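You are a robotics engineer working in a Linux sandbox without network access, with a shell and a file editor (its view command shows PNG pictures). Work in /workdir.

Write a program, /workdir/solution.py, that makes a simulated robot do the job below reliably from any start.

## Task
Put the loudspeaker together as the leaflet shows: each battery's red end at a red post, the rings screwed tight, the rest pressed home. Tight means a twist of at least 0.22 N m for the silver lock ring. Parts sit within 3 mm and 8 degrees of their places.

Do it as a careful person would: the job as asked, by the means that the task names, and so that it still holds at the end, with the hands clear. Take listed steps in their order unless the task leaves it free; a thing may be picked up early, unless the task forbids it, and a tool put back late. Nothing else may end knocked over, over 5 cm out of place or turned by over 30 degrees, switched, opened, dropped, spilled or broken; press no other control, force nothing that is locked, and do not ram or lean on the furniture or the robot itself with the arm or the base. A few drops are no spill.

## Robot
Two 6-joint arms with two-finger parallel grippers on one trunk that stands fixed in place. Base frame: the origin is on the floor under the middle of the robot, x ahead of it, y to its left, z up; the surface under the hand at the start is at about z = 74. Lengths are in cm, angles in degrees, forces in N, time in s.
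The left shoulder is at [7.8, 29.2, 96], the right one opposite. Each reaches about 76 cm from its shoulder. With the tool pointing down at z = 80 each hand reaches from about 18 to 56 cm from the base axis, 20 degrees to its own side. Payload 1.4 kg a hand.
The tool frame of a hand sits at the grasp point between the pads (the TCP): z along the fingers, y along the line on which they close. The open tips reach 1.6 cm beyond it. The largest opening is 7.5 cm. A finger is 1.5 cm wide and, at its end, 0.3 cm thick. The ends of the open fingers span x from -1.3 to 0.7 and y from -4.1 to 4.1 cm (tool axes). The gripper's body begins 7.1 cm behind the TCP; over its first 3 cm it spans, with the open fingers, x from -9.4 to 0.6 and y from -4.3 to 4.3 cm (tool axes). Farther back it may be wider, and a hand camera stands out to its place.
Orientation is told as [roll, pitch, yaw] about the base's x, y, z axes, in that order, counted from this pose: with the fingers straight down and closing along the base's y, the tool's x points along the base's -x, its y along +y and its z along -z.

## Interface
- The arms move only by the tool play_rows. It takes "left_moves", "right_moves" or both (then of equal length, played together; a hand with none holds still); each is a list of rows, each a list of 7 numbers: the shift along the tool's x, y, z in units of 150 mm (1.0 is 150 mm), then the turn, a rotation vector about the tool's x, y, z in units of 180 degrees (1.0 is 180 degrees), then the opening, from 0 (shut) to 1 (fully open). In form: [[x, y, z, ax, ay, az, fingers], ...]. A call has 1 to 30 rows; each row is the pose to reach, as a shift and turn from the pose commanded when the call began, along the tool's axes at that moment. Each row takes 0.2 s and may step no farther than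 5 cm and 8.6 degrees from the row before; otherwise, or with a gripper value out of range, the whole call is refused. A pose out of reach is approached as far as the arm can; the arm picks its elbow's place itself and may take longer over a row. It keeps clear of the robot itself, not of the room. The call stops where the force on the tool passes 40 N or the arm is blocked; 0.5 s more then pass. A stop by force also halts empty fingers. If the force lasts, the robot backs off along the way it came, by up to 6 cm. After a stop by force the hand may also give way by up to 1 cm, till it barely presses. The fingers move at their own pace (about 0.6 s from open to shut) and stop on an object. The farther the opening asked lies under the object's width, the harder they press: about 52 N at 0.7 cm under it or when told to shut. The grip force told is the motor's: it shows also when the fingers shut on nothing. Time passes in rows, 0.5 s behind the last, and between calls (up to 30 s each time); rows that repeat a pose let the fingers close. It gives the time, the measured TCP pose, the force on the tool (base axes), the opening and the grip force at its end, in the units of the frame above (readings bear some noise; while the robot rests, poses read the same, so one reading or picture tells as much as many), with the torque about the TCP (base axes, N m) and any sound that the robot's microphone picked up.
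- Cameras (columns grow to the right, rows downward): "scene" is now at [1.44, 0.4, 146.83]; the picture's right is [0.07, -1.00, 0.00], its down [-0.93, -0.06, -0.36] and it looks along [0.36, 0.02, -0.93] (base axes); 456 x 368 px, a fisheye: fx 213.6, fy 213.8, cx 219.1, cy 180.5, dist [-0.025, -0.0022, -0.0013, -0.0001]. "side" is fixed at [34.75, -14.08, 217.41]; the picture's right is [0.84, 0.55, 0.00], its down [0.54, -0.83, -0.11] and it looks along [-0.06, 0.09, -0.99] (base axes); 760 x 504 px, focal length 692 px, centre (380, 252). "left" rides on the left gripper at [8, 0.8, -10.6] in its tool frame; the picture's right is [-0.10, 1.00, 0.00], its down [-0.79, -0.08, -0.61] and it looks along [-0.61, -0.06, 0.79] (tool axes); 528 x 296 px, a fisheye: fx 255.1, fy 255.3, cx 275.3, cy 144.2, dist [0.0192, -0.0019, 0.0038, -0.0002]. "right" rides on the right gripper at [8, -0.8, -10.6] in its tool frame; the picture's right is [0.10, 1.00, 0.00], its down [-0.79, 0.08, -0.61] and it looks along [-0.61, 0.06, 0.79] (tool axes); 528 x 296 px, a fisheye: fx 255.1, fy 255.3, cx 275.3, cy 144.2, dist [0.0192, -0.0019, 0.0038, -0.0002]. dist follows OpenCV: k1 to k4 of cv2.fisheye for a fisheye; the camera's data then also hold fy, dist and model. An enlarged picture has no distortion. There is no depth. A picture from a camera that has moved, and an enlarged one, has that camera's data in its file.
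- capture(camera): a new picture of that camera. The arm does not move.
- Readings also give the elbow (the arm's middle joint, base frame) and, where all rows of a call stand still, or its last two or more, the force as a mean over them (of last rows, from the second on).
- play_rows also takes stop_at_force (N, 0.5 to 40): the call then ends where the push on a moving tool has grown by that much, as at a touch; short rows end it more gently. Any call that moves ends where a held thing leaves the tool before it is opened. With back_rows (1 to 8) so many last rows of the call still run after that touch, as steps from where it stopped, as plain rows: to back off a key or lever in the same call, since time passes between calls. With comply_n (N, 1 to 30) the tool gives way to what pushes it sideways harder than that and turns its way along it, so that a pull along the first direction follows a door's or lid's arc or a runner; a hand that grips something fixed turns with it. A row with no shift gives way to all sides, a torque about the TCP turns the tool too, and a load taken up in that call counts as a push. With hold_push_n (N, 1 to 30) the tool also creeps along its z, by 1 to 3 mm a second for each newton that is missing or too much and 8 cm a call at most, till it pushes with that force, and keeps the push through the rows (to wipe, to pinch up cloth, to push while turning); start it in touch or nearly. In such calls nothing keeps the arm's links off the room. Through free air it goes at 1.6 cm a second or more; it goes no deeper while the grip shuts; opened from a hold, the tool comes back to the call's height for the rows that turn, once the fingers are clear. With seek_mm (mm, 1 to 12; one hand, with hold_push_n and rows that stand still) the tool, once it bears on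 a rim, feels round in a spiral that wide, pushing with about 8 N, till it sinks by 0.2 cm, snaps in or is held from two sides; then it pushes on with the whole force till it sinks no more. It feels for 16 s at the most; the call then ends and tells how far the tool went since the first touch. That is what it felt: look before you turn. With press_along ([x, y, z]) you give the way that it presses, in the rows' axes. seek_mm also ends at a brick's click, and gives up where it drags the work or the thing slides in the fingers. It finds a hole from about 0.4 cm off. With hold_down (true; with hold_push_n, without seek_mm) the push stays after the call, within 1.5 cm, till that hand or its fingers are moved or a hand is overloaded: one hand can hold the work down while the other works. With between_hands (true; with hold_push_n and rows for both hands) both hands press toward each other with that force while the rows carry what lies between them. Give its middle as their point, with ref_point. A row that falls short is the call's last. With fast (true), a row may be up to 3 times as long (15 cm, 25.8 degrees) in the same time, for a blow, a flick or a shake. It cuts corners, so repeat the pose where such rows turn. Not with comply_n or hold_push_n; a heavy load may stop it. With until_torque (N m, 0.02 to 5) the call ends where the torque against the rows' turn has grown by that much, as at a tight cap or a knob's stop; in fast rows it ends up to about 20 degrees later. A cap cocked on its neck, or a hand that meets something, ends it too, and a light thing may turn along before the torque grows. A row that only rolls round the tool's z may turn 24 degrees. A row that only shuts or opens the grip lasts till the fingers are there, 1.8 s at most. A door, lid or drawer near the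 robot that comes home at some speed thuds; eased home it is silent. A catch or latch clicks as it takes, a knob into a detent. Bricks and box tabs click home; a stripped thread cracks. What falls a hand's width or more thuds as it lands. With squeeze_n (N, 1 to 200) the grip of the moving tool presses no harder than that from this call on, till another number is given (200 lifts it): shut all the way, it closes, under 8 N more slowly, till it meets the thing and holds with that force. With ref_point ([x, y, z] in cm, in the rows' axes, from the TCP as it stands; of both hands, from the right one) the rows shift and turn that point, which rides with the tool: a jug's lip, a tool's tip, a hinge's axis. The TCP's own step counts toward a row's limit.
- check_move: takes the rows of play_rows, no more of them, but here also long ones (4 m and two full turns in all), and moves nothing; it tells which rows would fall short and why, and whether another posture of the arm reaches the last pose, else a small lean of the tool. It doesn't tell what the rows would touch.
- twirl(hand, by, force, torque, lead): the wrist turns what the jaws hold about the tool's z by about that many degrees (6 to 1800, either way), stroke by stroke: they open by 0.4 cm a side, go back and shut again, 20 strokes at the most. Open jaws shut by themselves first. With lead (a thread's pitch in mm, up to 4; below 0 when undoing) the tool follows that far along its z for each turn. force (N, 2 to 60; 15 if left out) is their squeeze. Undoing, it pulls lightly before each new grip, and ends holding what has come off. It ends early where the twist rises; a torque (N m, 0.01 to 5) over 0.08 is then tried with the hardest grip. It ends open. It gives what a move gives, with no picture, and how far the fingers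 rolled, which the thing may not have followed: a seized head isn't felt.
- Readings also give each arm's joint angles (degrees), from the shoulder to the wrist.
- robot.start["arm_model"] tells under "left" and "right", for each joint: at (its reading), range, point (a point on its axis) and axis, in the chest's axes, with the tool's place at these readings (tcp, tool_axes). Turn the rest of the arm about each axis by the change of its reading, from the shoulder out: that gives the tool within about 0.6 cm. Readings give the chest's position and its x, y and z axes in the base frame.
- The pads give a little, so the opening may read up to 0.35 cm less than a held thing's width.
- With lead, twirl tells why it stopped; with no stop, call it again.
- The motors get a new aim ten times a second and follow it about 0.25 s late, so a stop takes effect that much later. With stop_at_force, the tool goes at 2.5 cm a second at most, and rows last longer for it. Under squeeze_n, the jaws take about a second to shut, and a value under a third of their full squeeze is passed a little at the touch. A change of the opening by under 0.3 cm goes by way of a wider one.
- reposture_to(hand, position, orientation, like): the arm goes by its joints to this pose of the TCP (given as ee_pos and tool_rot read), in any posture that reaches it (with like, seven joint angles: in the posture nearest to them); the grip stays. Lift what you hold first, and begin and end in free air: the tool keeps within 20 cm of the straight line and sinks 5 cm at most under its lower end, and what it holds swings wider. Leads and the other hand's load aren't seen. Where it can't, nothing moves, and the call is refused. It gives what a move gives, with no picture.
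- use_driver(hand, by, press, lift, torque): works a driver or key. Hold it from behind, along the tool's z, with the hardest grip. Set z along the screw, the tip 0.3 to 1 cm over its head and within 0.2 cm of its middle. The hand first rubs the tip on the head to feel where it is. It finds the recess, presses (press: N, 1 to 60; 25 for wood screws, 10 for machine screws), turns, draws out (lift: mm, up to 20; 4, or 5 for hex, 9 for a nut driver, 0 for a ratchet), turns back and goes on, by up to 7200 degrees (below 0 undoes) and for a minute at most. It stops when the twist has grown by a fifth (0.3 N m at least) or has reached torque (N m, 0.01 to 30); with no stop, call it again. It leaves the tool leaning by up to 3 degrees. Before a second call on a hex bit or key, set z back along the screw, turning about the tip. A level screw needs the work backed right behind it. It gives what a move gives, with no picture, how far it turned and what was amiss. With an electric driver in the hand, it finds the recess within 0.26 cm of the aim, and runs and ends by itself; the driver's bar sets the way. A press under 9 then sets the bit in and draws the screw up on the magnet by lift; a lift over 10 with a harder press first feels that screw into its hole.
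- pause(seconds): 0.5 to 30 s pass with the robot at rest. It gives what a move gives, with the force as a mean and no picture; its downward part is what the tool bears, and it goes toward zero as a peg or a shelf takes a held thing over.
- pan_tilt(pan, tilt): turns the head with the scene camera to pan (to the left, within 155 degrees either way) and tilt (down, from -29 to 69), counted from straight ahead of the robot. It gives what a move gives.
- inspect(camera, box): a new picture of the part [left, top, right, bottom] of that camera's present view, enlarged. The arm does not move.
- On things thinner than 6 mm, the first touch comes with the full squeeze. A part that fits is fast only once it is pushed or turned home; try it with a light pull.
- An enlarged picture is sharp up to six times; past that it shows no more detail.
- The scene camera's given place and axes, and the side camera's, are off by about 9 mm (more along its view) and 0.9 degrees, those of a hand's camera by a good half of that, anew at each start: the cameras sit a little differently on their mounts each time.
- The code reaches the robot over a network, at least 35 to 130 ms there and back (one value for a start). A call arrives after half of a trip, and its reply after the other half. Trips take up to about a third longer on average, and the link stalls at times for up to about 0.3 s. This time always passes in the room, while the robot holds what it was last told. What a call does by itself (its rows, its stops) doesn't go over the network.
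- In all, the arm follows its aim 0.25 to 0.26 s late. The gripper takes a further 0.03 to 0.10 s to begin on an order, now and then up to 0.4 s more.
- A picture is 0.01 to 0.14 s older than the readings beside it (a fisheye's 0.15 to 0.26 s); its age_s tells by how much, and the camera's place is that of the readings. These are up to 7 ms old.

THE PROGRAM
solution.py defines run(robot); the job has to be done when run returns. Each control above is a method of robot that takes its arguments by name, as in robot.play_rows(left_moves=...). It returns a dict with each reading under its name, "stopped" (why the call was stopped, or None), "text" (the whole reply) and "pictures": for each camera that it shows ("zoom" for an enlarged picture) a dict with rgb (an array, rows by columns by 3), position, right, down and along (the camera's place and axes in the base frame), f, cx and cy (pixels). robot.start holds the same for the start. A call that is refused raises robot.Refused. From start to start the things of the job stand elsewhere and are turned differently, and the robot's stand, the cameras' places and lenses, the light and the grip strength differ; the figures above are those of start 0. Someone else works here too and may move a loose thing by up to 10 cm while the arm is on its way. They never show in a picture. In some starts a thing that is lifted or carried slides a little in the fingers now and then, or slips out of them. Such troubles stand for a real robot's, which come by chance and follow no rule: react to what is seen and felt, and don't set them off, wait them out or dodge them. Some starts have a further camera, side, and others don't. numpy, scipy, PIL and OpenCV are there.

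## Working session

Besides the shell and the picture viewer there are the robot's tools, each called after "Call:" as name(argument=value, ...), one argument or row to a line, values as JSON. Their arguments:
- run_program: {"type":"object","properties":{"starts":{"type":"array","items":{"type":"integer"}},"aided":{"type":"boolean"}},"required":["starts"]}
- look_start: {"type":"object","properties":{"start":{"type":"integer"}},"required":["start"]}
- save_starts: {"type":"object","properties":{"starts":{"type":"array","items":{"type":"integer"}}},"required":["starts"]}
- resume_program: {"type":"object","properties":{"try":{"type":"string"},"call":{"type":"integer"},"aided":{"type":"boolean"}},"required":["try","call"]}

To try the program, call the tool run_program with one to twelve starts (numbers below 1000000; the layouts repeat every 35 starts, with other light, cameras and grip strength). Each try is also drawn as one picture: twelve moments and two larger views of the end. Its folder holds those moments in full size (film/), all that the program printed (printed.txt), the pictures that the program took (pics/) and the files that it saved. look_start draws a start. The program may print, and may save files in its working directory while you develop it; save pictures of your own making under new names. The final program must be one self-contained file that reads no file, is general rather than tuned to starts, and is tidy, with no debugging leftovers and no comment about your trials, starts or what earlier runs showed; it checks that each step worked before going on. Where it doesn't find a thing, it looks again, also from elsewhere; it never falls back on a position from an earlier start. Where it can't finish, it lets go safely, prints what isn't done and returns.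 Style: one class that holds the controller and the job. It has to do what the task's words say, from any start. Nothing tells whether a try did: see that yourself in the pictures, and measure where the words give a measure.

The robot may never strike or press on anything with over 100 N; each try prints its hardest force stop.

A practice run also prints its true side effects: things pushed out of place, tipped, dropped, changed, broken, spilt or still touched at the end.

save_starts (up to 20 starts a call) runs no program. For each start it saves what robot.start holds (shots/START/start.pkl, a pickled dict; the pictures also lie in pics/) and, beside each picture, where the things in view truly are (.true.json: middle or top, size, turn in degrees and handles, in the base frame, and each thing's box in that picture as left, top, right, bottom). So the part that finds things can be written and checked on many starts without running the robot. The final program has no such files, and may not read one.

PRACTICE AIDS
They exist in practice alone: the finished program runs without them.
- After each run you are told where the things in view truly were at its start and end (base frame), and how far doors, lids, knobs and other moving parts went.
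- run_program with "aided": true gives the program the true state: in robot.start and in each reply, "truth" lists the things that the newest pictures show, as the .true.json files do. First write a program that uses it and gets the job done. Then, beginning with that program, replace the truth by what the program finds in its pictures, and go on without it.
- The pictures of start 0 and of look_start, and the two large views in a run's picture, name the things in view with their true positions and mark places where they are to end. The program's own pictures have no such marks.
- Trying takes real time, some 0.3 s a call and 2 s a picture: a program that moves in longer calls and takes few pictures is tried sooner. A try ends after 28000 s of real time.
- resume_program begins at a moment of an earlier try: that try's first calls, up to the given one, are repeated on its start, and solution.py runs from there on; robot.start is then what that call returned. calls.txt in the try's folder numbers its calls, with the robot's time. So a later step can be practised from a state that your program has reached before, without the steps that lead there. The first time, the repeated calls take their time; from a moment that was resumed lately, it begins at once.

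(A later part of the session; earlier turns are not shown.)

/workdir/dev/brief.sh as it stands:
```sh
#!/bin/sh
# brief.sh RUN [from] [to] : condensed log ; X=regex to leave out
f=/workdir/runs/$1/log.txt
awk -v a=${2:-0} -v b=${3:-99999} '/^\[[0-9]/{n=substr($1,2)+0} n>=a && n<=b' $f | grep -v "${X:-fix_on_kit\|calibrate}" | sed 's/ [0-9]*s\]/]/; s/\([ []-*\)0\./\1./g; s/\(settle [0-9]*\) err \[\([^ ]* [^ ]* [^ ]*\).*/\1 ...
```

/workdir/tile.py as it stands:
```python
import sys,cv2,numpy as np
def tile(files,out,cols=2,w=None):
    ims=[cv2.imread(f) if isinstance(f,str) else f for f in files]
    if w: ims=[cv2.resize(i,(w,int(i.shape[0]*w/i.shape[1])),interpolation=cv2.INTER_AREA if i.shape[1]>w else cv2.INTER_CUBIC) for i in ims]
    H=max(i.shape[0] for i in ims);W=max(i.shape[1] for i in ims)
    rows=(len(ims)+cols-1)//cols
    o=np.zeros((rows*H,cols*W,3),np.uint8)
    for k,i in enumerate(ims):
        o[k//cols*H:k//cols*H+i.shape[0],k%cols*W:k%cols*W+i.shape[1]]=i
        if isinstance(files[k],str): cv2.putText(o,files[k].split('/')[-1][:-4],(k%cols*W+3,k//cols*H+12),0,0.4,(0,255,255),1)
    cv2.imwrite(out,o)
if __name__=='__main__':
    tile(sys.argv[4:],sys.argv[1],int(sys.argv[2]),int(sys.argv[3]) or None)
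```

```bash
cd /workdir; R=runs/019_start14; python3 tile.py v.png 4 400 $R/f293.jpg $R/f294.jpg $R/f297.jpg $R/f298.jpg $R/f299.jpg $R/f300.jpg $R/f192.jpg $R/f194.jpg; cat dev/flip.py; dev/brief.sh 019_start14 1109 1226 | grep -v "settle\|fix_in_hand" | cut -c1-130 | head -40; dev/brief.sh 019_start14 596 650 | cut -c1-130 | tail -32
```

```text
exec(open('dev/inhand.py').read())
def looks(run,kind):
    calls=[int(l.split()[0]) for l in open(f'runs/{run}/calls.txt') if 'inspect' in l]; files=sorted(glob.glob(f'runs/{run}/pics/*_zoom.json'),key=lambda f:int(f.split('/')[-1].split('_')[0]))
    F=dict(zip(calls,files)); st=state(run,1); hand=None
    for l in open(f'runs/{run}/log.txt'):
        if '] choose ' in l: hand=l.split()[3]
        if 'fix_on_thing' in l and f' {kind} ' in l and int(l.split()[0][1:]) in F and hand:
            f=F[int(l.split()[0][1:])]; p=json.load(open(f)); p['rgb']=cv2.imread(f[:-4]+'png')[...,::-1]
            v=view_of(p); v.image*=st['arms'][hand=='right'].gains; yield v,l
kind=sys.argv[1]; S=shape_of(kind); ims=[]
for run in sys.argv[3:]:
    for v,l in list(looks(run,kind))[::int(sys.argv[2])][:2]:
        d=sight_lines(v,(264,264)); pt=v.pose[:3,3]+d*(76.1-v.pose[2,3])/d[2]; fits=[]
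        for p in likely_poses(v,kind,[shift(pt+d*k)@r for r in resting_poses(kind,45) for k in(-9,-7,-5,-3,-1.5,0,1.5,3,5)],2,[],3):
            fits.append(best_fit(v,part_edges(kind,p,[]),[p],covariance(2,6),.25,S.middle,p,.8))
        a=max(fits,key=lambda f:f.support); p=turned_over(kind,a.pose); b=best_fit(v,part_edges(kind,p,[]),[p],covariance(2,6),.2,S.middle,p,.75)
        a,b=sorted([a,b],key=lambda f:-evidence(f)); t=f'{evidence(a)-evidence(b):.1f}>{.2+.02*b.length:.1f} s{a.support:.2f}/{b.support:.2f} t{angle(a.pose[:3,2],Z):.0f}/'+l.split(' tilt ')[-1].split()[0]
        if kind=='bumper':
            e=apply(inverse(a.pose),v.pose[:3,3]); zs=np.arange(2.2,3.1,.02); g=sample(contrast_image(v,.7).mean(2),project(v,apply(a.pose,[[(x,.8*np.sign(e[1]),z) for x in np.linspace(-2,2,30)] for z in zs]))).mean(1); g-=ndimage.median_filter(g,15); t+=f' z{zs[g.argmin()]:.2f} {g.min():.2f}'
        print(run[4:],l.split()[0],t,end=' | '); ims.append(cv2.resize(draw(v,[(part_edges(kind,a.pose,[]),a.pose)],.6,text=t),(264,264)))
while len(ims)%6: ims.append(ims[0]*0)
cv2.imwrite('v.png',np.vstack([np.hstack(ims[k:k+6]) for k in range(0,min(len(ims),24),6)]))
[1109] pick right cost 16.0 w 5.8 final from [-16.7 26. .9] tilt 90 pick lean 54 roll 1 yaw 30 place lean -36 roll 0 yaw -91
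[1113] observe #345 sup .32 m .32/1 OFF [-.04 .26 4.57 .83 2.79 -.09] T [.1 .42 4.5] tilt 6 yaw 90.0
[1119] observe #347 sup .97 m .97/1 OFF [.29 -.16 3.9 -.62 -1.06 -.24] T [.4 .02 3.8] tilt 6 yaw 90.0
[1124] observe #349 sup .97 m .97/1 OFF [.25 . 4.13 .09 -1.13 -.09] T [.4 .22 4.1] tilt 7 yaw 90.0
[1126] bear 0N h 3.23 off [-.03 .14] F [-12. 1. 2.]
[1127] bear 2N h 3.14 off [-.01 -.01] F [-8. 1. 5.]
[1128] bear 1N SWAY h 3.21 off [-.32 .14] F [3. -1. 3.]
[1131] observe #352 sup .95 m .94/1 OFF [-.32 .23 3.28 .91 1.01 .05] T [-.2 .42 3.2] tilt 6 yaw 90.0
[1137] observe #354 sup .98 m .98/1 OFF [.41 -. 4.43 -.08 -1.44 -.04] T [.5 .12 4.2] tilt 6 yaw 90.0
[1143] observe #356 sup .98 m .98/1 OFF [.24 -.1 4.05 -.56 -1.25 .08] T [.4 .12 4.] tilt 6 yaw 90.0
[1146] observe #358 sup .98 m .98/1 OFF [.26 .01 4.14 -.03 -1.16 -.11] T [.4 .22 4.1] tilt 6 yaw 90.0
[1148] bear 0N h 3.19 off [-.01 .04] F [-11. 1. 2.]
[1149] bear 2N h 3.15 off [-.03 .05] F [-2. -. 4.]
[1150] bear 1N SWAY h 3.14 off [-.27 .03] F [-5. 1. 3.]
[1152] observe #360 sup .94 m .94/1 OFF [-.26 .07 3.28 .26 .75 -.19] T [-.1 .22 3.2] tilt 6 yaw 90.0
[1154] renew_command right after 16 moved [-.02 -.02 -.32 .19 .01 .02]
[1156] observe #362 sup .97 m .97/1 OFF [.4 .06 3.98 .25 -.73 -.26] T [.5 .22 3.9] tilt 6 yaw 90.0
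[1159] observe #364 sup .95 m .95/1 OFF [.34 .06 4. .25 -1.12 .27] T [.5 .22 3.9] tilt 6 yaw 90.0
[1161] bear 0N h 3.22 off [.01 .11] F [. -. 2.]
[1162] bear 2N h 3.14 off [-.02 .01] F [-4. . 5.]
[1163] bear 1N SWAY h 3.17 off [-.04 .13] F [1. -1. 3.]
[1165] observe #366 sup .93 m .93/1 OFF [.11 .05 3.29 .67 .49 -.6] T [.2 .22 3.2] tilt 6 yaw 89.0
[1173] observe #368 sup .98 m .98/1 OFF [.28 -.08 4.2 .02 -.9 .11] T [.4 .12 4.2] tilt 6 yaw 90.0
[1178] observe #370 sup .98 m .98/1 OFF [.22 -.08 4.17 .04 -.73 .1] T [.4 .12 4.1] tilt 6 yaw 90.0
[1180] bear 0N h 3.24 off [.06 .13] F [10. -2. 2.]
[1181] bear 2N h 3.08 off [-.02 .08] F [-3. . 4.]
[1182] bear 2N h 3.06 off [-.02 .1] F [-1. -1. 5.]
[1183] bear 1N SWAY h 3.12 off [-.03 .1] F [3. -1. 3.]
[1185] observe #372 sup .98 m .98/1 OFF [-.1 -.13 3.25 .83 .5 -.64] T [. .02 3.2] tilt 6 yaw 89.0
[1194] observe #374 sup .98 m .98/1 OFF [.23 .1 4.15 1.38 -.89 -.07] T [.3 .32 4.] tilt 7 yaw 90.0
[1198] observe #376 sup .92 m .92/1 OFF [.1 .01 4.03 .96 -.97 .22] T [.2 .22 4.] tilt 7 yaw 90.0
[1204] observe #378 sup .98 m .98/1 OFF [.28 -.02 4. .8 -1.15 -.1] T [.4 .22 4.] tilt 7 yaw 90.0
[1206] bear 0N h 3.22 off [.12 .05] F [8. -2. 2.]
[1207] bear 2N h 3.09 off [.09 .01] F [3. -2. 6.]
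[1208] bear 2N h 3.06 off [.08 .01] F [-2. -1. 5.]
[1209] bear 1N SWAY h 3.16 off [.07 .06] F [5. -2. 3.]
[1211] observe #380 sup .95 m .95/1 OFF [.02 .04 3.26 1.14 .31 -.65] T [.2 .22 3.2] tilt 6 yaw 89.0
[1218] observe #382 sup .98 m .97/1 OFF [.33 -.1 4.08 .11 -.78 -.02] T [.5 .12 4.1] tilt 6 yaw 90.0
[1220] bear 0N h 3.17 off [.02 .14] F [9. -3. 2.]
[1221] bear 2N h 3.05 off [-.02 .07] F [6. -2. 5.]
[597] observe #184 sup .77 m .77/1 OFF [-.12 -.3 1.67 -.03 .24 .13] T [-.1 -.3 1.67] tilt 1 yaw -110.0
[601] settle 4 .01 .02 .03
[602] observe #186 sup .76 m .75/1 OFF [.18 .29 1.16 1.29 -.1 .98] T [.2 .3 1.17] tilt 1 yaw -110.0
[606] settle 4 -.01 -.02 -.03
[607] observe #188 sup .73 m .73/1 OFF [.2 .04 1.14 .75 -.12 .28] T [.2 -. 1.17] tilt 1 yaw -110.0
[609] bear 0N h .39 off [.35 .07] F [10. 3. 3.]
[610] bear 2N h .27 off [.3 .06] F [6. 2. 6.]
[611] bear 2N h .23 off [.3 .08] F [7. 3. 8.]
[612] bear 4N h .23 off [.29 -.03] F [2. 2. 9.]
[614] observe #190 sup .79 m .79/1 OFF [.44 -.11 .39 .23 -.91 -.24] T [.5 -.1 .37] tilt 0 yaw -111.0
[618] measure_seated #192 sup .35 m .33/4 X
[618] PRINT Setback: the grille is not in its place.
[627] search_bench missing [] 
[627] survey grille [array([.5, -7.3, 5.8])] cpu 24
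[627] press_plan left 5.0 lean 50 roll 0 yaw -40
[627] press_plan right 2.6 lean 25 roll 0 yaw 60
[630] measure_seated #194 sup .43 m .39/10 X
[630] PRINT Setback: the grille is not in its place.
[638] search_bench missing [] 
[638] survey grille [array([.5, -7.2, 5.8])] cpu 25
[638] choose right cost 16.0 w 4.7 final from [.5 -7.2 5.8] tilt 10 pick lean -1 roll 8 yaw -68 place lean -6 roll 0 yaw 139 cpu 0
[640] fix_on_thing #195 sup .81 m .81/26 grille change [.27 .02 -.09 .11 1.79 .12] tilt 9 T [-.11 -.17 .1] tilt 10 yaw -110.0
[643] fix_on_thing #196 sup .66 m .64/8 grille change [.1 -.02 -.25 -.06 .24 -.08] tilt 9 T [-.11 -.17 .07] tilt 10 yaw -110.0
[644] settle 0 -.27 -.17 -.48
[645] settle 0 .01 -.06 -.06
[648] fix_in_hand #197 sup .71 m .70/11 grille w 4.59 change [-.28 .02 -.03 -.44 .36 -2.5]
[648] pick right cost 15.2 w 4.7 final from [.4 -7. 5.9] tilt 9 pick lean -13 roll -5 yaw 142 place lean -6 roll 0 yaw 139
```

View /workdir/v.png

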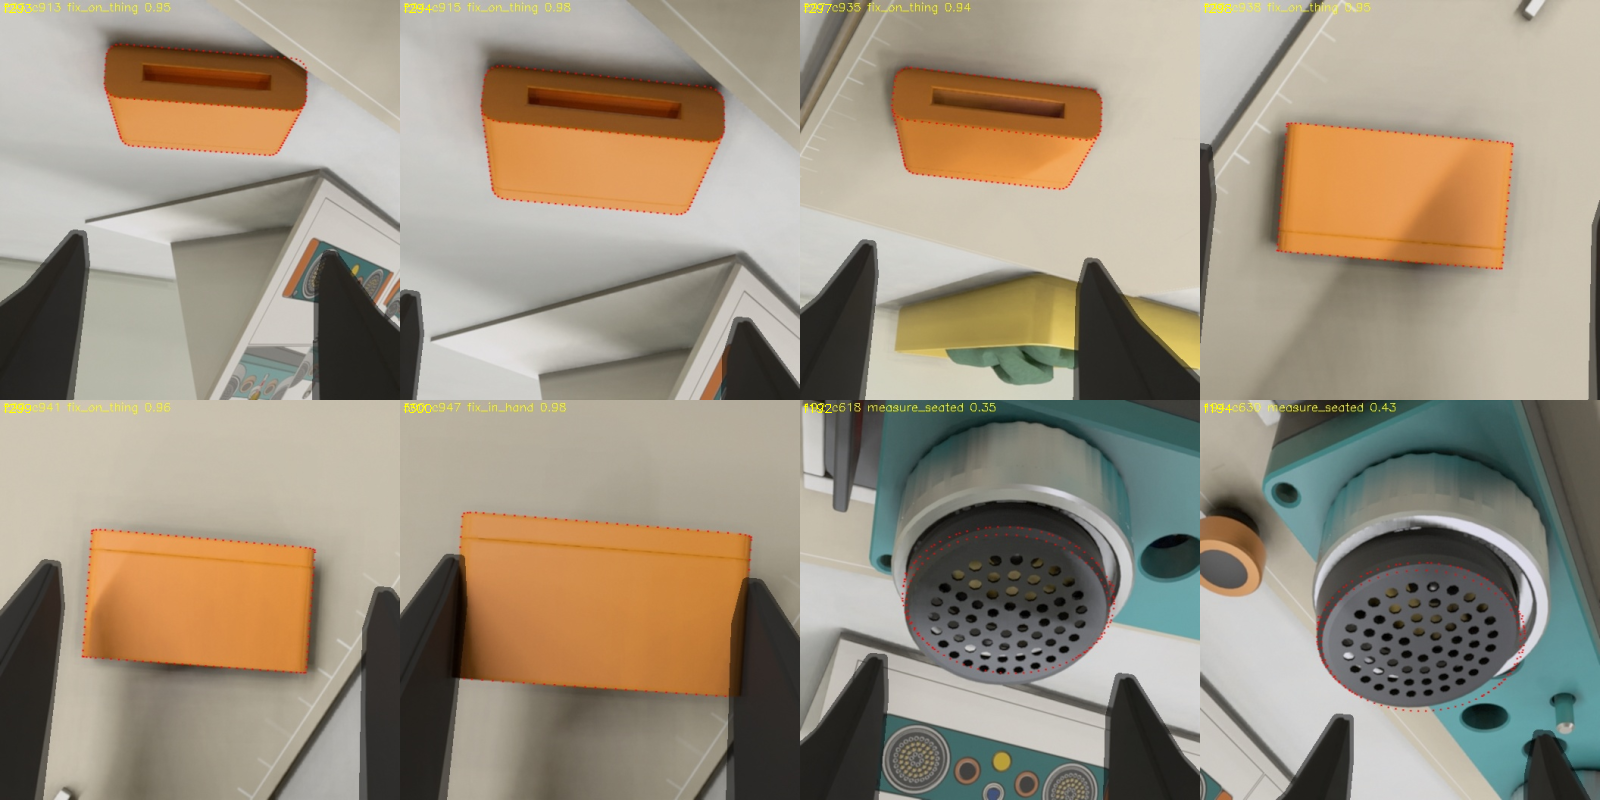

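```bash
cd /workdir; R=runs/019_start14; dev/brief.sh 019_start14 1102 1119; python3 tile.py v.png 4 400 $R/f341.jpg $R/f342.jpg $R/f343.jpg $R/f345.jpg; cat src/20_vision.py
```

```text
[1102] fix_on_thing #340 sup .89 m .89/23 bumper change [-.68 .01 .11 -.02 .07 -.04] tilt 90 T [.27 -.04 -.08] tilt 90 yaw 34.0
[1104] fix_on_thing #341 sup .95 m .86/1 bumper change [.07 .19 -.07 .08 -.26 -.08] tilt 90 T [.34 -.09 -.07] tilt 90 yaw 34.0
[1105] settle 1 .12 -.02 .02
[1106] settle 0 .05 -.11 -.02
[1109] fix_in_hand #342 sup .97 m .97/1 bumper w 5.71 change [-.02 -.03 .01 .28 .3 -.57]
[1109] pick right cost 16.0 w 5.8 final from [-16.7 26. .9] tilt 90 pick lean 54 roll 1 yaw 30 place lean -36 roll 0 yaw -91
[1113] fix_in_hand #343 sup .97 m .96/5 bumper w 5.71 change [.25 -.03 .06 2.32 1.21 2.]
[1113] observe #345 sup .32 m .32/1 OFF [-.04 .26 4.57 .83 2.79 -.09] T [.1 .42 4.5] tilt 6 yaw 90.0
[1118] settle 4 -.04 .01 -.03
[1119] observe #347 sup .97 m .97/1 OFF [.29 -.16 3.9 -.62 -1.06 -.24] T [.4 .02 3.8] tilt 6 yaw 90.0


# ---------------------------------------------------------------- fitting models to pictures

JOG = np.array([0.25, 0.25, 0.25, 0.03, 0.03, 0.03])


def edge_source(bodies, screens=(), backdrop=GROUND):
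    """A function that gives the visible edges for an eye, worked out anew only when the eye has moved."""
    known = []

    def edges_at(eye):
        if not known or length(eye - known[0]) > 0.02 * length(eye - apply(bodies[0][1], bodies[0][0].middle)):
            known[:] = eye, visible_edges(bodies, eye, screens, backdrop)
        return known[1]
    return edges_at


def make_view(rgb, f, centre, pose):
    """A pinhole picture; `pose` has the picture's right, down and along as its axes."""
    return Record(image=rgb.astype(np.float32), f=f, centre=np.array(centre, float), pose=pose,
                  usable=np.ones(rgb.shape[:2], np.float32), blurred={})


def view_of(picture):
    pose = shift(picture['position'])
    pose[:3, :3] = Rotation.from_matrix(np.c_[picture['right'], picture['down'], picture['along']]).as_matrix()
    return make_view(picture['rgb'], picture['f'], (picture['cx'] - 0.5, picture['cy'] - 0.5), pose)


def seen_from(view, pose):
    """The same picture with another camera pose and a mask of its own."""
    return Record(**{**vars(view), 'pose': pose, 'usable': view.usable.copy()})


def zoom_box(lens, direction, half_angle, least):
    """The part of a fisheye's picture that lies round a direction given in the camera's axes."""
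    size = np.array(lens['rgb'].shape[1::-1])
    middle = [lens['cx'], lens['cy']] + lens['f'] * np.radians(angle(direction, Z)) * unit(direction[:2])
    half = np.minimum(max(lens['f'] * half_angle, least / 2), size / 2)
    middle = middle.clip(half, size - half)
    return [int(edge) for edge in (*(middle - half), *(middle + half))]


def project(view, points):
    local = apply(inverse(view.pose), points)
    return view.f * local[..., :2] / local[..., 2:].clip(0.5) + view.centre


def sight_lines(view, pixels):
    flat = (np.asarray(pixels, float) - view.centre) / view.f
    return unit(np.concatenate([flat, np.ones_like(flat[..., :1])], -1) @ view.pose[:3, :3].T)


def sample(image, pixels, outside=None):
    """Bilinear samples at a 2-d array of pixels."""
    border = cv2.BORDER_REPLICATE if outside is None else cv2.BORDER_CONSTANT
    return cv2.remap(image, pixels.astype(np.float32), None, cv2.INTER_LINEAR, borderMode=border,
                     borderValue=outside or 0)


def contrast_image(view, blur):
    """The picture blurred and on the contrast scale, worked out once for each blur."""
    blur = round(blur * 4) / 4
    if blur not in view.blurred:
        view.blurred[blur] = contrast_scale(cv2.GaussianBlur(view.image, (0, 0), blur))
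    return view.blurred[blur]


def project_edges(view, edges):
    """The usable edge samples with their pixels and normals in the picture."""
    points, tangents, weights, _ = edges
    pixels = project(view, points)
    along = project(view, points + 0.01 * tangents) - pixels
    keep = sample(view.usable, pixels[None], 0)[0] > 0.99 if len(points) else np.zeros(0, bool)
    return keep, pixels[keep], unit(along[keep])[:, ::-1] * [1, -1], weights[keep]


def nearest_edges(image, pixels, normals, changes, reach):
    """Offset (px) and contrast of the likeliest picture edge along each normal."""
    steps = np.arange(-np.ceil(2 * reach) - 2, np.ceil(2 * reach) + 2.1, 0.5)
    lines = pixels[:, None] + steps[:, None] * normals[:, None]
    aside = normals[:, None, ::-1] * [1.5, -1.5]
    colours = sum(sample(image, lines + k * aside) for k in (-1, 0, 1)) / 3
    change = colours[:, 2:] - colours[:, :-2]
    slope = np.sqrt(np.einsum('nkc,nkc->nk', change, change)) + 1e-6
    likeness = np.einsum('nkc,nc->nk', change, changes) / slope + ~changes.any(1, keepdims=True)
    slope *= (0.5 + 2.5 * likeness).clip(0.01, 1)
    before, here, after, steps = slope[:, :-2], slope[:, 1:-1], slope[:, 2:], steps[2:-2]
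    merit = ((here >= before) & (here > after)) * here / (here + 0.08) * np.exp(-0.5 * (steps / reach) ** 2)
    best = np.arange(len(pixels)), merit.argmax(1)
    before, here, after = before[best], here[best], after[best]
    offset = steps[best[1]] + 0.25 * ((after - before) / (2 * here - before - after + 1e-6)).clip(-1, 1)
    return offset, here * (merit[best] > 0)


def fit_pose(view, edges_at, pose, spread, reach=0.15, pivot=(0, 0, 0), prior=None):
    """Moves a model till its edges lie on the picture's.

    `edges_at(eye)` gives the edge samples in the model's frame, `spread` the covariance of `prior`
    (shifts and turns about `pivot`, in the view's outer axes) and `reach` how far `pose` may be off.
    The result tells the pose, the share of the edges that were found and the information matrix.
    """
    prior = pose if prior is None else prior
    stiffness = np.linalg.inv(spread)
    scale = view.f / length(apply(pose, pivot) - view.pose[:3, 3])
    result = Record(pose=pose, support=0.0, merit=0.0, share=0.0, length=0.0, information=0 * stiffness)
    reaches = np.geomspace(max(reach * scale, 2.0), 1.0, 4)
    for reach in np.r_[reaches, 1.0]:
        image = contrast_image(view, max(0.7, reach / 4))
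        points, tangents, weights, changes = edges_at(apply(inverse(pose), view.pose[:3, 3]))
        for _ in range(3):
            edges = apply(pose, points), tangents @ pose[:3, :3].T, weights, changes
            keep, pixels, normals, lengths = project_edges(view, edges)
            if keep.sum() < 12:
                return result
            offset, contrast = nearest_edges(image, pixels, normals, changes[keep], reach)
            spots, centre = edges[0][keep], apply(pose, pivot)
            local = apply(inverse(view.pose), spots)
            pull = np.c_[normals, -np.sum(normals * local[:, :2], 1) / local[:, 2]] * view.f / local[:, 2:]
            pull = pull @ view.pose[:3, :3].T
            jacobian = np.c_[pull, np.cross(spots - centre, pull)]
            strength = contrast ** 2 / (contrast ** 2 + 0.04 ** 2)
            drift = motion_between(pivot, prior, pose)
            step = np.zeros(6)
            for _ in range(4):
                agree = 1 / (1 + ((offset - jacobian @ step) / (0.7 * reach)) ** 2)
                weighted = jacobian.T * (lengths * strength * agree ** 2 * 3 / reach ** 2)
                step = np.linalg.solve(weighted @ jacobian + stiffness, weighted @ offset - stiffness @ drift)
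            pose = motion_about(centre, step) @ pose
    support = float(strength / (1 + (offset / 1.5) ** 4) @ lengths / lengths.sum())
    return Record(pose=pose, support=support, merit=support - 0.05 * np.log(1 + drift @ stiffness @ drift / 6),
                  share=float(lengths.sum() / weights.sum()), length=float(lengths.sum()), information=weighted @ jacobian)


def best_fit(view, edges_at, starts, spread, reach, pivot, prior, enough=0.8):
    """The best fit from several starts; while it is not good enough, it is jogged and tried again."""
    fit = max((fit_pose(view, edges_at, start, spread, reach, pivot, prior) for start in starts), key=lambda fit: fit.merit)
    for jog in np.random.default_rng(0).normal(size=(6, 6)):
        if 0.35 < fit.support < enough:
            start = motion_about(apply(fit.pose, pivot), jog * np.minimum(np.sqrt(np.diag(spread)), JOG)) @ fit.pose
            fit = max(fit, fit_pose(view, edges_at, start, spread, reach, pivot, prior), key=lambda fit: fit.merit)
    return fit


def look_at(view, point, radius, step):
    """The view turned to face `point` and resampled to `step` cm a pixel there."""
    line = point - view.pose[:3, 3]
    pose = placed(swing(view.pose[:3, 2], line) @ view.pose, view.pose[:3, 3])
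    half = int(radius / step)
    patch = make_view(np.zeros((2 * half + 1,) * 2 + (3,)), length(line) / step, (half, half), pose)
    grid = np.stack(np.meshgrid(*[np.arange(2 * half + 1)] * 2), -1)
    pixels = project(view, pose[:3, 3] + 10 * sight_lines(patch, grid))
    patch.image = sample(cv2.GaussianBlur(view.image, (0, 0), max(0.3, 0.4 * view.f / patch.f)), pixels)
    patch.usable = sample(view.usable, pixels, 0)
    return patch


def edge_maps(patch):
    """How strongly each pixel looks like an edge: for eight lines of the normal, then for 16 ways to the light."""
    image = contrast_image(patch, 0.7)
    dx, dy = (cv2.Sobel(image, cv2.CV_32F, k, 1 - k) / 8 for k in (1, 0))
    maps = np.empty((3, 8) + image.shape[:2], np.float32)
    for k, bearing in enumerate(np.arange(8, dtype=np.float32) * np.pi / 8):
        across = dx * np.cos(bearing) + dy * np.sin(bearing)
        along = np.linalg.norm(dy * np.cos(bearing) - dx * np.sin(bearing), axis=2)
        rise = across.sum(2) / np.sqrt(np.float32(3))
        for kind, (slope, half) in enumerate([(np.linalg.norm(across, axis=2), 0.05), (rise, 0.12), (-rise, 0.12)]):
            slope = (slope - 0.7 * along).clip(0)
            slope = cv2.GaussianBlur(slope / (slope + half), (0, 0), 0.6)
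            maps[kind, k] = np.where(patch.usable > 0.99, slope - 0.6 * cv2.blur(slope, (9, 9)), 0.05) * (1 + (kind > 0))
    return maps.reshape(24, *image.shape[:2])


def slide(maps, layers, pixels, weights, margin):
    """The weighted sum of maps[layer] under a set of pixels, for every shift up to `margin`."""
    size = 2 * margin + 1
    x, y = (np.rint(pixels).astype(int) - margin).clip(0, maps.shape[1] - size).T
    windows = np.lib.stride_tricks.sliding_window_view(maps, (size, size), (1, 2))
    return np.tensordot(weights.astype(np.float32), windows[layers, y, x], 1)


def slide_edges(patch, maps, edges, margin):
    """Mean edge response of a model for every shift of its picture."""
    points, tangents, weights, changes = edges
    skip = len(points) // 500 + 1
    pixels = project(patch, points[::skip])
    along = project(patch, points[::skip] + 0.01 * tangents[::skip]) - pixels
    bearing, rise = np.rint(np.arctan2(-along[:, 0], along[:, 1]) * 8 / np.pi).astype(int), changes[::skip].sum(1)
    layers = np.where(np.abs(rise) > 1.2, 8 + (bearing + 8 * (rise < 0)) % 16, bearing % 8)
    return slide(maps, layers, pixels, weights[::skip] / weights[::skip].sum(), margin)


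def moved_edges(edges_at, pose, eye):
    points, tangents, weights, changes = edges_at(apply(inverse(pose), eye))
    return apply(pose, points), tangents @ pose[:3, :3].T, weights, changes


def search_pose(view, edges_at, poses, pivot, radius, doubt, step):
    """The best of some poses, each also swung about the camera by up to `doubt` cm at the pivot."""
    eye = view.pose[:3, 3]
    patch = look_at(view, apply(poses[0], pivot), radius + doubt, step)
    maps, margin = edge_maps(patch), int(doubt / step)
    found = []
    for pose in poses:
        scores = slide_edges(patch, maps, moved_edges(edges_at, pose, eye), margin)
        row, column = np.unravel_index(scores.argmax(), scores.shape)
        line = sight_lines(patch, patch.centre + [column - margin, row - margin])
        found.append((scores.max(), shift(eye) @ swing(patch.pose[:3, 2], line) @ shift(-eye) @ pose))
    return [pose for _, pose in sorted(found, key=lambda item: -item[0])]
```

View /workdir/v.png

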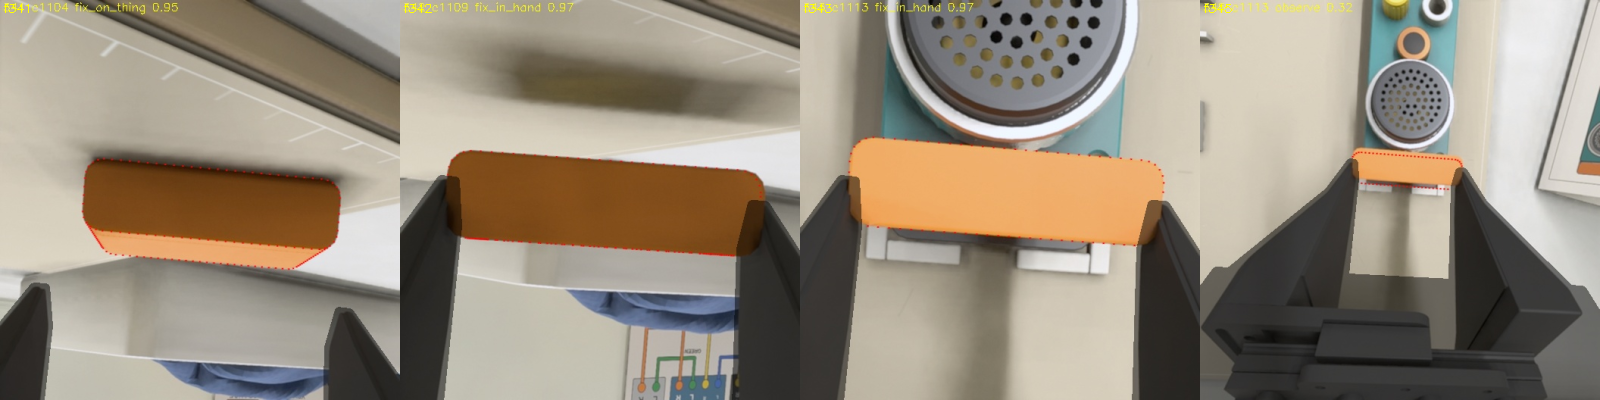

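```bash
cd /workdir; b(){ dev/brief.sh 019_start$1 $2 $3 | grep -v "${4:-settle\|bear\|observe\|turn_ring\|fix_in_hand\|press_plan\|screw_plan\|renew}" | cut -c1-150; echo; }; b 10 45 125; b 10 215 240;  b 10 700 830 "bear\|observe\|press_plan\|renew"
```

```text
[61] measure_seated #22 sup .59 m .56/10 battery [.05 .53 .65] snapped False T [-. .09 .7] tilt 55 yaw -88.0
[76] measure_seated #25 sup .64 m .61/10 battery [.1 .5 1.5] snapped False T [-. -.01 .7] tilt 51 yaw -88.0
[92] measure_seated #28 sup .62 m .60/10 battery [.05 .46 1.54] snapped False T [-. -.01 .7] tilt 49 yaw -87.0
[92] PRINT Setback: the battery does not sit right.
[100] measure_seated #30 sup .26 m .24/4 X
[100] PRINT Setback: the battery is not in its place.
[108] search_bench missing [] 
[108] survey battery [array([-22.6, 7.7, .6]), array([.1, 6.6, 1.9])] cpu 12
[108] choose right cost 14.1 w 1.8 final from [.1 6.6 1.9] tilt 103 pick lean 43 roll -5 yaw 91 place lean 29 roll -10 yaw 90 cpu 1
[111] fix_on_thing #31 sup .88 m .87/8 battery change [-.23 .01 -.5 .08 -.36 -.82] tilt 103 T [-.03 .13 -.32] tilt 49 yaw -87.0
[113] fix_on_thing #32 sup .83 m .82/2 battery change [.21 -.12 -.02 .33 -.05 .03] tilt 103 T [-.04 .15 -.32] tilt 49 yaw -87.0
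[119] pick right cost 13.1 w 1.8 final from [. 6.5 2.3] tilt 103 pick lean 43 roll -5 yaw 92 place lean 29 roll -10 yaw 90

[226] PRINT Setback: the battery does not go in.
[240] fix_on_thing #70 sup .87 m .87/6 battery change [-.1 .02 .15 -.68 -1.29 .18] tilt 91 T [.29 .16 -.] tilt 45 yaw 120.0
[240] put_down done at [-13.1 -39.1 -.2] tilt 90 lean 24 roll -10 yaw -60

[703] settle 4 .03 -.06 .09
[706] settle 2 .03 -.04 .14
[710]  !! heard: snap
[711]  !! heard: pop
[713]  !! heard: snap
[716] measure_seated #209 sup .67 m .61/10 grille [.28 .17 5.68] snapped False T [.1 . .07] tilt 0 yaw 3.0
[721] settle 2 .04 -.07 .24
[732] measure_seated #212 sup .70 m .69/10 grille [.12 -.15 1.16] snapped False T [.1 . .07] tilt 0 yaw 3.0
[732] ===== STEP 9 grille real 3359 cpu 357
[732] choose right cost 12.1 w 4.7 final from [-24.5 -20. -.6] tilt 1 pick lean -7 roll 1 yaw 19 place lean -6 roll 0 yaw -80 cpu 0
[735] fix_on_thing #213 sup .61 m .61/30 grille change [.4 .08 -.12 -10.49 -15.57 .16] tilt 18 T [.33 . -.19] tilt 0 yaw 50.0
[737] fix_on_thing #214 sup .39 m .37/8 X
[737] pick X
[737] PRINT Setback: the grille is not where it was.
[745] search_bench missing [] 
[745] survey grille [array([-24.5, -20. , -.6])] cpu 19
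[745] choose right cost 12.3 w 4.7 final from [-24.5 -20. -.6] tilt 1 pick lean -7 roll 0 yaw -1 place lean -6 roll 0 yaw -80 cpu 0
[747] fix_on_thing #215 sup .59 m .58/17 grille change [.51 -.02 -.29 .85 -11.31 -.43] tilt 10 T [.4 -.03 -.34] tilt 0 yaw 50.0
[749] fix_on_thing #216 sup .47 m .45/8 grille change [.16 -.16 .06 -1.21 .72 -.09] tilt 9 T [.41 -.01 -.36] tilt 0 yaw 50.0
[750] settle 1 -.17 .04 .07
[753] settle 2 .07 .06 .03
[755] pick X
[755] PRINT Setback: the grip on the grille missed.
[764] search_bench missing [] WRONG grille [-24. -20.6 .3] d 1.0 tilt 25/0
[764] survey grille [array([-24. , -20.6, .3])] cpu 23
[764] choose right cost 12.0 w 4.7 final from [-24. -20.6 .3] tilt 25 pick lean 19 roll 0 yaw -68 place lean -6 roll 0 yaw -80 cpu 0
[766] fix_on_thing #217 sup .56 m .56/29 grille change [.25 .1 .34 -1.68 27.57 .53] tilt 4 T [.19 -.46 -.54] tilt 0 yaw 65.0
[768] fix_on_thing #218 sup .52 m .48/8 grille change [-. -.49 .1 .43 .13 .57] tilt 3 T [.19 -.39 -.49] tilt 0 yaw 65.0
[769] settle 1 .23 .11 .19
[772] settle 2 -.09 .04 -.01
[774] pick X
[774] PRINT Setback: the grip on the grille missed.
[782] search_bench missing [] WRONG grille [-24.6 -18.1 .1] d 1.0 tilt 20/0
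[782] survey grille [array([-24.6, -18.1, .1])] cpu 18
[782] choose right cost 14.0 w 4.7 final from [-24.6 -18.1 .1] tilt 20 pick lean -17 roll -10 yaw 29 place lean -0 roll 0 yaw -90 cpu 0
[785] fix_on_thing #219 sup .57 m .56/30 grille change [-.22 -.24 -.05 -8.77 -22.51 .65] tilt 6 T [.38 -.07 -.76] tilt 0 yaw 58.0
[787] fix_on_thing #220 sup .48 m .46/8 grille change [.18 .27 .15 .52 -.84 -.03] tilt 5 T [.36 -.1 -.75] tilt 0 yaw 58.0
[788] settle 1 -.01 -.03 .19
[792] settle 3 .02 -.05 -.05
[794] pick X
[794] PRINT Setback: the grip on the grille missed.
[801] search_bench missing [] 
[801] survey grille [array([-24.5, -17.7, -.6])] cpu 2
[801] choose right cost 14.9 w 4.7 final from [-24.5 -17.7 -.6] tilt 1 pick lean -5 roll 1 yaw 20 place lean -6 roll 0 yaw -80 cpu 0
[804] fix_on_thing #221 sup .63 m .63/23 grille change [.34 .16 -.11 -2.85 -10.55 -.96] tilt 12 T [.27 -.11 -.16] tilt 0 yaw 42.0
[806] fix_on_thing #222 sup .50 m .49/8 grille change [.04 -.21 .07 -.45 -.79 -.01] tilt 12 T [.25 -.1 -.15] tilt 0 yaw 42.0
[807] settle 1 .02 .04 .22
[809] settle 1 -.01 -.01 .04
[810]  !! stopped in row 6 (right hand): the force on the tool passed its limit at 40 N (the readings are from after the stop); the commanded pose is 
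[812] pick X
[812] PRINT Setback: the grip on the grille missed.
[821] search_bench missing [] WRONG grille [-24.5 -17.9 -.6] d .6 tilt 1/0
[821] survey grille [array([-24.5, -17.9, -.6])] cpu 19
[821] choose right cost 14.0 w 4.7 final from [-24.5 -17.9 -.6] tilt 1 pick lean -7 roll 1 yaw 21 place lean -6 roll 0 yaw -80 cpu 0
[823] fix_on_thing #223 sup .62 m .62/30 grille change [-.12 .01 -.18 1.18 -13.48 -.46] tilt 13 T [.44 -.13 -.19] tilt 0 yaw 33.0
[825] fix_on_thing #224 sup .57 m .56/8 grille change [.02 -.04 .01 -1.08 1.02 -.85] tilt 12 T [.44 -.13 -.19] tilt 0 yaw 33.0
[826] settle 1 .07 .01 -.03
```

```bash
cd /workdir; R=runs/019_start10; python3 tile.py v.png 4 400 $R/f213.jpg $R/f214.jpg $R/f215.jpg $R/f218.jpg $R/f222.jpg $R/f022.jpg $R/f030.jpg $R/f031.jpg; dev/brief.sh 019_start10 50 76; dev/brief.sh 019_start10 119 226 | grep -v "settle\|fix_in_hand" | cut -c1-130 | head -32; dev/brief.sh 019_start10 706 732 | grep -v press_plan
```

```text
[51] bear 0N h 1.25 off [.01 .12] F [10. -6. 1.]
[52] bear 2N h 1.12 off [-.12 .02] F [-2. 1. 6.]
[53] bear 2N h 1.11 off [-.07 .11] F [-6. 4. 6.]
[54] bear 1N SWAY h 1.11 off [-.05 .08] F [-4. 2. 3.]
[55] bear 4N h .82 off [-.03 .13] F [2. -2. 7.]
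[57] observe #20 sup .70 m .69/1 OFF [. .01 .93 .75 -.46 -.35] T [-. .09 1.1] tilt 62 yaw -90.0
[61] measure_seated #22 sup .59 m .56/10 battery [.05 .53 .65] snapped False T [-. .09 .7] tilt 55 yaw -88.0
[61] press_plan left .4 lean 15 roll 0 yaw -80
[61] press_plan right 4.2 lean 40 roll 0 yaw 80
[65] settle 0 -.06 .02 -.07
[67] bear 0N h .92 off [.08 -.01] F [2. -2. 4.]
[68] bear 2N h .86 off [.04 -.07] F [2. -1. 6.]
[69] bear 4N h .85 off [.05 -.] F [8. -4. 10.]
[70] bear 7N h .88 off [.01 -.02] F [6. -4. 12.]
[71] bear 10N h .86 off [-.03 .02] F [-3. 1. 15.]
[72] bear 14N h .90 off [-.1 -.01] F [2. -2. 19.]
[76] measure_seated #25 sup .64 m .61/10 battery [.1 .5 1.5] snapped False T [-. -.01 .7] tilt 51 yaw -88.0
[76] press_plan left .4 lean 15 roll 0 yaw -80
[76] press_plan right 4.2 lean 40 roll 0 yaw 80
[119] pick right cost 13.1 w 1.8 final from [. 6.5 2.3] tilt 103 pick lean 43 roll -5 yaw 92 place lean 29 roll -10 yaw 90
[122] observe #35 sup .86 m .86/1 OFF [-.09 -.58 2.14 -.91 1.19 -.58] T [-.2 -.31 2.] tilt 45 yaw -90.0
[126] observe #37 sup .84 m .84/1 OFF [.25 .17 2.3 1.3 .66 .02] T [.2 .49 2.2] tilt 44 yaw -90.0
[128] bear 0N h 2.14 off [.2 .25] F [10. 6. 2.]
[129] bear 2N h 2.02 off [.14 .25] F [6. 2. 6.]
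[130] bear 2N h 1.99 off [.17 .25] F [4. 2. 6.]
[131] bear 1N SWAY h 2.04 off [-.22 .32] F [-2. -1. 2.]
[133] observe #39 sup .88 m .88/1 OFF [-.25 .32 2.03 .73 .58 -.1] T [-.3 .69 1.9] tilt 44 yaw -90.0
[141] observe #41 sup .87 m .87/1 OFF [.3 .35 2.32 .61 -.64 -.13] T [.3 .69 2.2] tilt 43 yaw -90.0
[143] bear 0N h 2.01 off [.33 .21] F [6. 4. 2.]
[144] bear 2N h 1.93 off [.2 .23] F [-2. -1. 3.]
[145] bear 1N SWAY h 1.92 off [-.19 .46] F [-5. -3. 3.]
[147] observe #43 sup .89 m .89/1 OFF [-.25 .58 1.97 1.2 .44 .32] T [-.3 .89 1.8] tilt 44 yaw -89.0
[156] observe #45 sup .90 m .90/1 OFF [.04 .22 2.02 .29 -.43 -.17] T [-. .59 1.9] tilt 43 yaw -89.0
[158] bear 0N h 1.93 off [.22 .17] F [-7. -5. 1.]
[159] bear 2N h 1.90 off [.13 .12] F [-4. -3. 5.]
[160] bear 1N SWAY h 1.89 off [-.22 .45] F [2. 2. 4.]
[163] observe #48 sup .89 m .89/1 OFF [-.25 .75 1.96 4.1 .4 .96] T [-.3 1.09 1.8] tilt 44 yaw -89.0
[171] observe #50 sup .88 m .88/1 OFF [.25 -.15 2.24 1.08 -.95 -.17] T [.2 .09 2.1] tilt 43 yaw -90.0
[178] observe #52 sup .87 m .87/1 OFF [.13 -.02 2.21 1.94 -1.04 .11] T [.1 .29 2.1] tilt 43 yaw -90.0
[180] bear 0N h 1.42 off [.15 .36] F [-12. -8. 2.]
[181] bear 2N h 1.37 off [.15 .31] F [8. 4. 7.]
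[182] bear 1N SWAY h 1.44 off [.14 .29] F [-. -1. 3.]
[184] observe #54 sup .89 m .89/1 OFF [.2 .05 1.46 .64 -.06 -.47] T [.2 .39 1.3] tilt 43 yaw -90.0
[191] observe #56 sup .87 m .87/1 OFF [.26 .17 2.63 .93 -.77 .33] T [.2 .49 2.5] tilt 43 yaw -89.0
[193] observe #58 sup .89 m .89/1 OFF [-.02 .07 1.99 .77 .17 -.12] T [-. .39 1.9] tilt 44 yaw -90.0
[195] bear 0N h 1.46 off [.06 .17] F [5. 2. 2.]
[196] bear 2N h 1.36 off [. .13] F [-2. -3. 6.]
[197] bear 2N h 1.35 off [.01 .12] F [-1. -1. 5.]
[198] bear 1N SWAY h 1.36 off [.05 .12] F [4. 2. 3.]
[201] observe #61 sup .84 m .84/1 OFF [.03 .06 1.37 3.1 -. .33] T [-. .29 1.3] tilt 44 yaw -90.0
[209] observe #63 sup .89 m .89/1 OFF [.21 . 2.03 .93 -.44 -.06] T [.1 .19 1.8] tilt 43 yaw -90.0
[706] settle 2 .03 -.04 .14
[707] observe #205 sup .80 m .80/1 OFF [.27 -.13 1.31 -.84 .05 .41] T [.3 -.1 1.37] tilt 1 yaw 4.0
[709] bear 0N h .06 off [-.02 -.07] F [11. -8. 2.]
[710]  !! heard: snap
[710] bear 0N h -.05 off [.06 .11] F [8. -5. 4.]
[711]  !! heard: pop
[712] observe #207 sup .81 m .81/1 OFF [-.01 .01 .02 -.02 -.01 .14] T [.1 . .07] tilt 0 yaw 3.0
[713]  !! heard: snap
[716] measure_seated #209 sup .67 m .61/10 grille [.28 .17 5.68] snapped False T [.1 . .07] tilt 0 yaw 3.0
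[717] renew_command left after 20 moved [.03 -.03 -.95 .36 .01 -.01]
[721] settle 2 .04 -.07 .24
[723] bear 0N h .25 off [.04 -.07] F [8. -4. 5.]
[724] bear 2N h .21 off [.04 -.08] F [1. -. 6.]
[725] bear 4N h .21 off [.01 -.01] F [-. -. 8.]
[726] bear 7N h .22 off [-.03 -.03] F [. -. 12.]
[727] bear 10N h .25 off [-.03 .03] F [4. -2. 15.]
[728] bear 14N h .24 off [-.1 .03] F [-. . 18.]
[732] measure_seated #212 sup .70 m .69/10 grille [.12 -.15 1.16] snapped False T [.1 . .07] tilt 0 yaw 3.0
[732] ===== STEP 9 grille real 3359 cpu 357
[732] choose right cost 12.1 w 4.7 final from [-24.5 -20. -.6] tilt 1 pick lean -7 roll 1 yaw 19 place lean -6 roll 0 yaw -80 cpu 0
```

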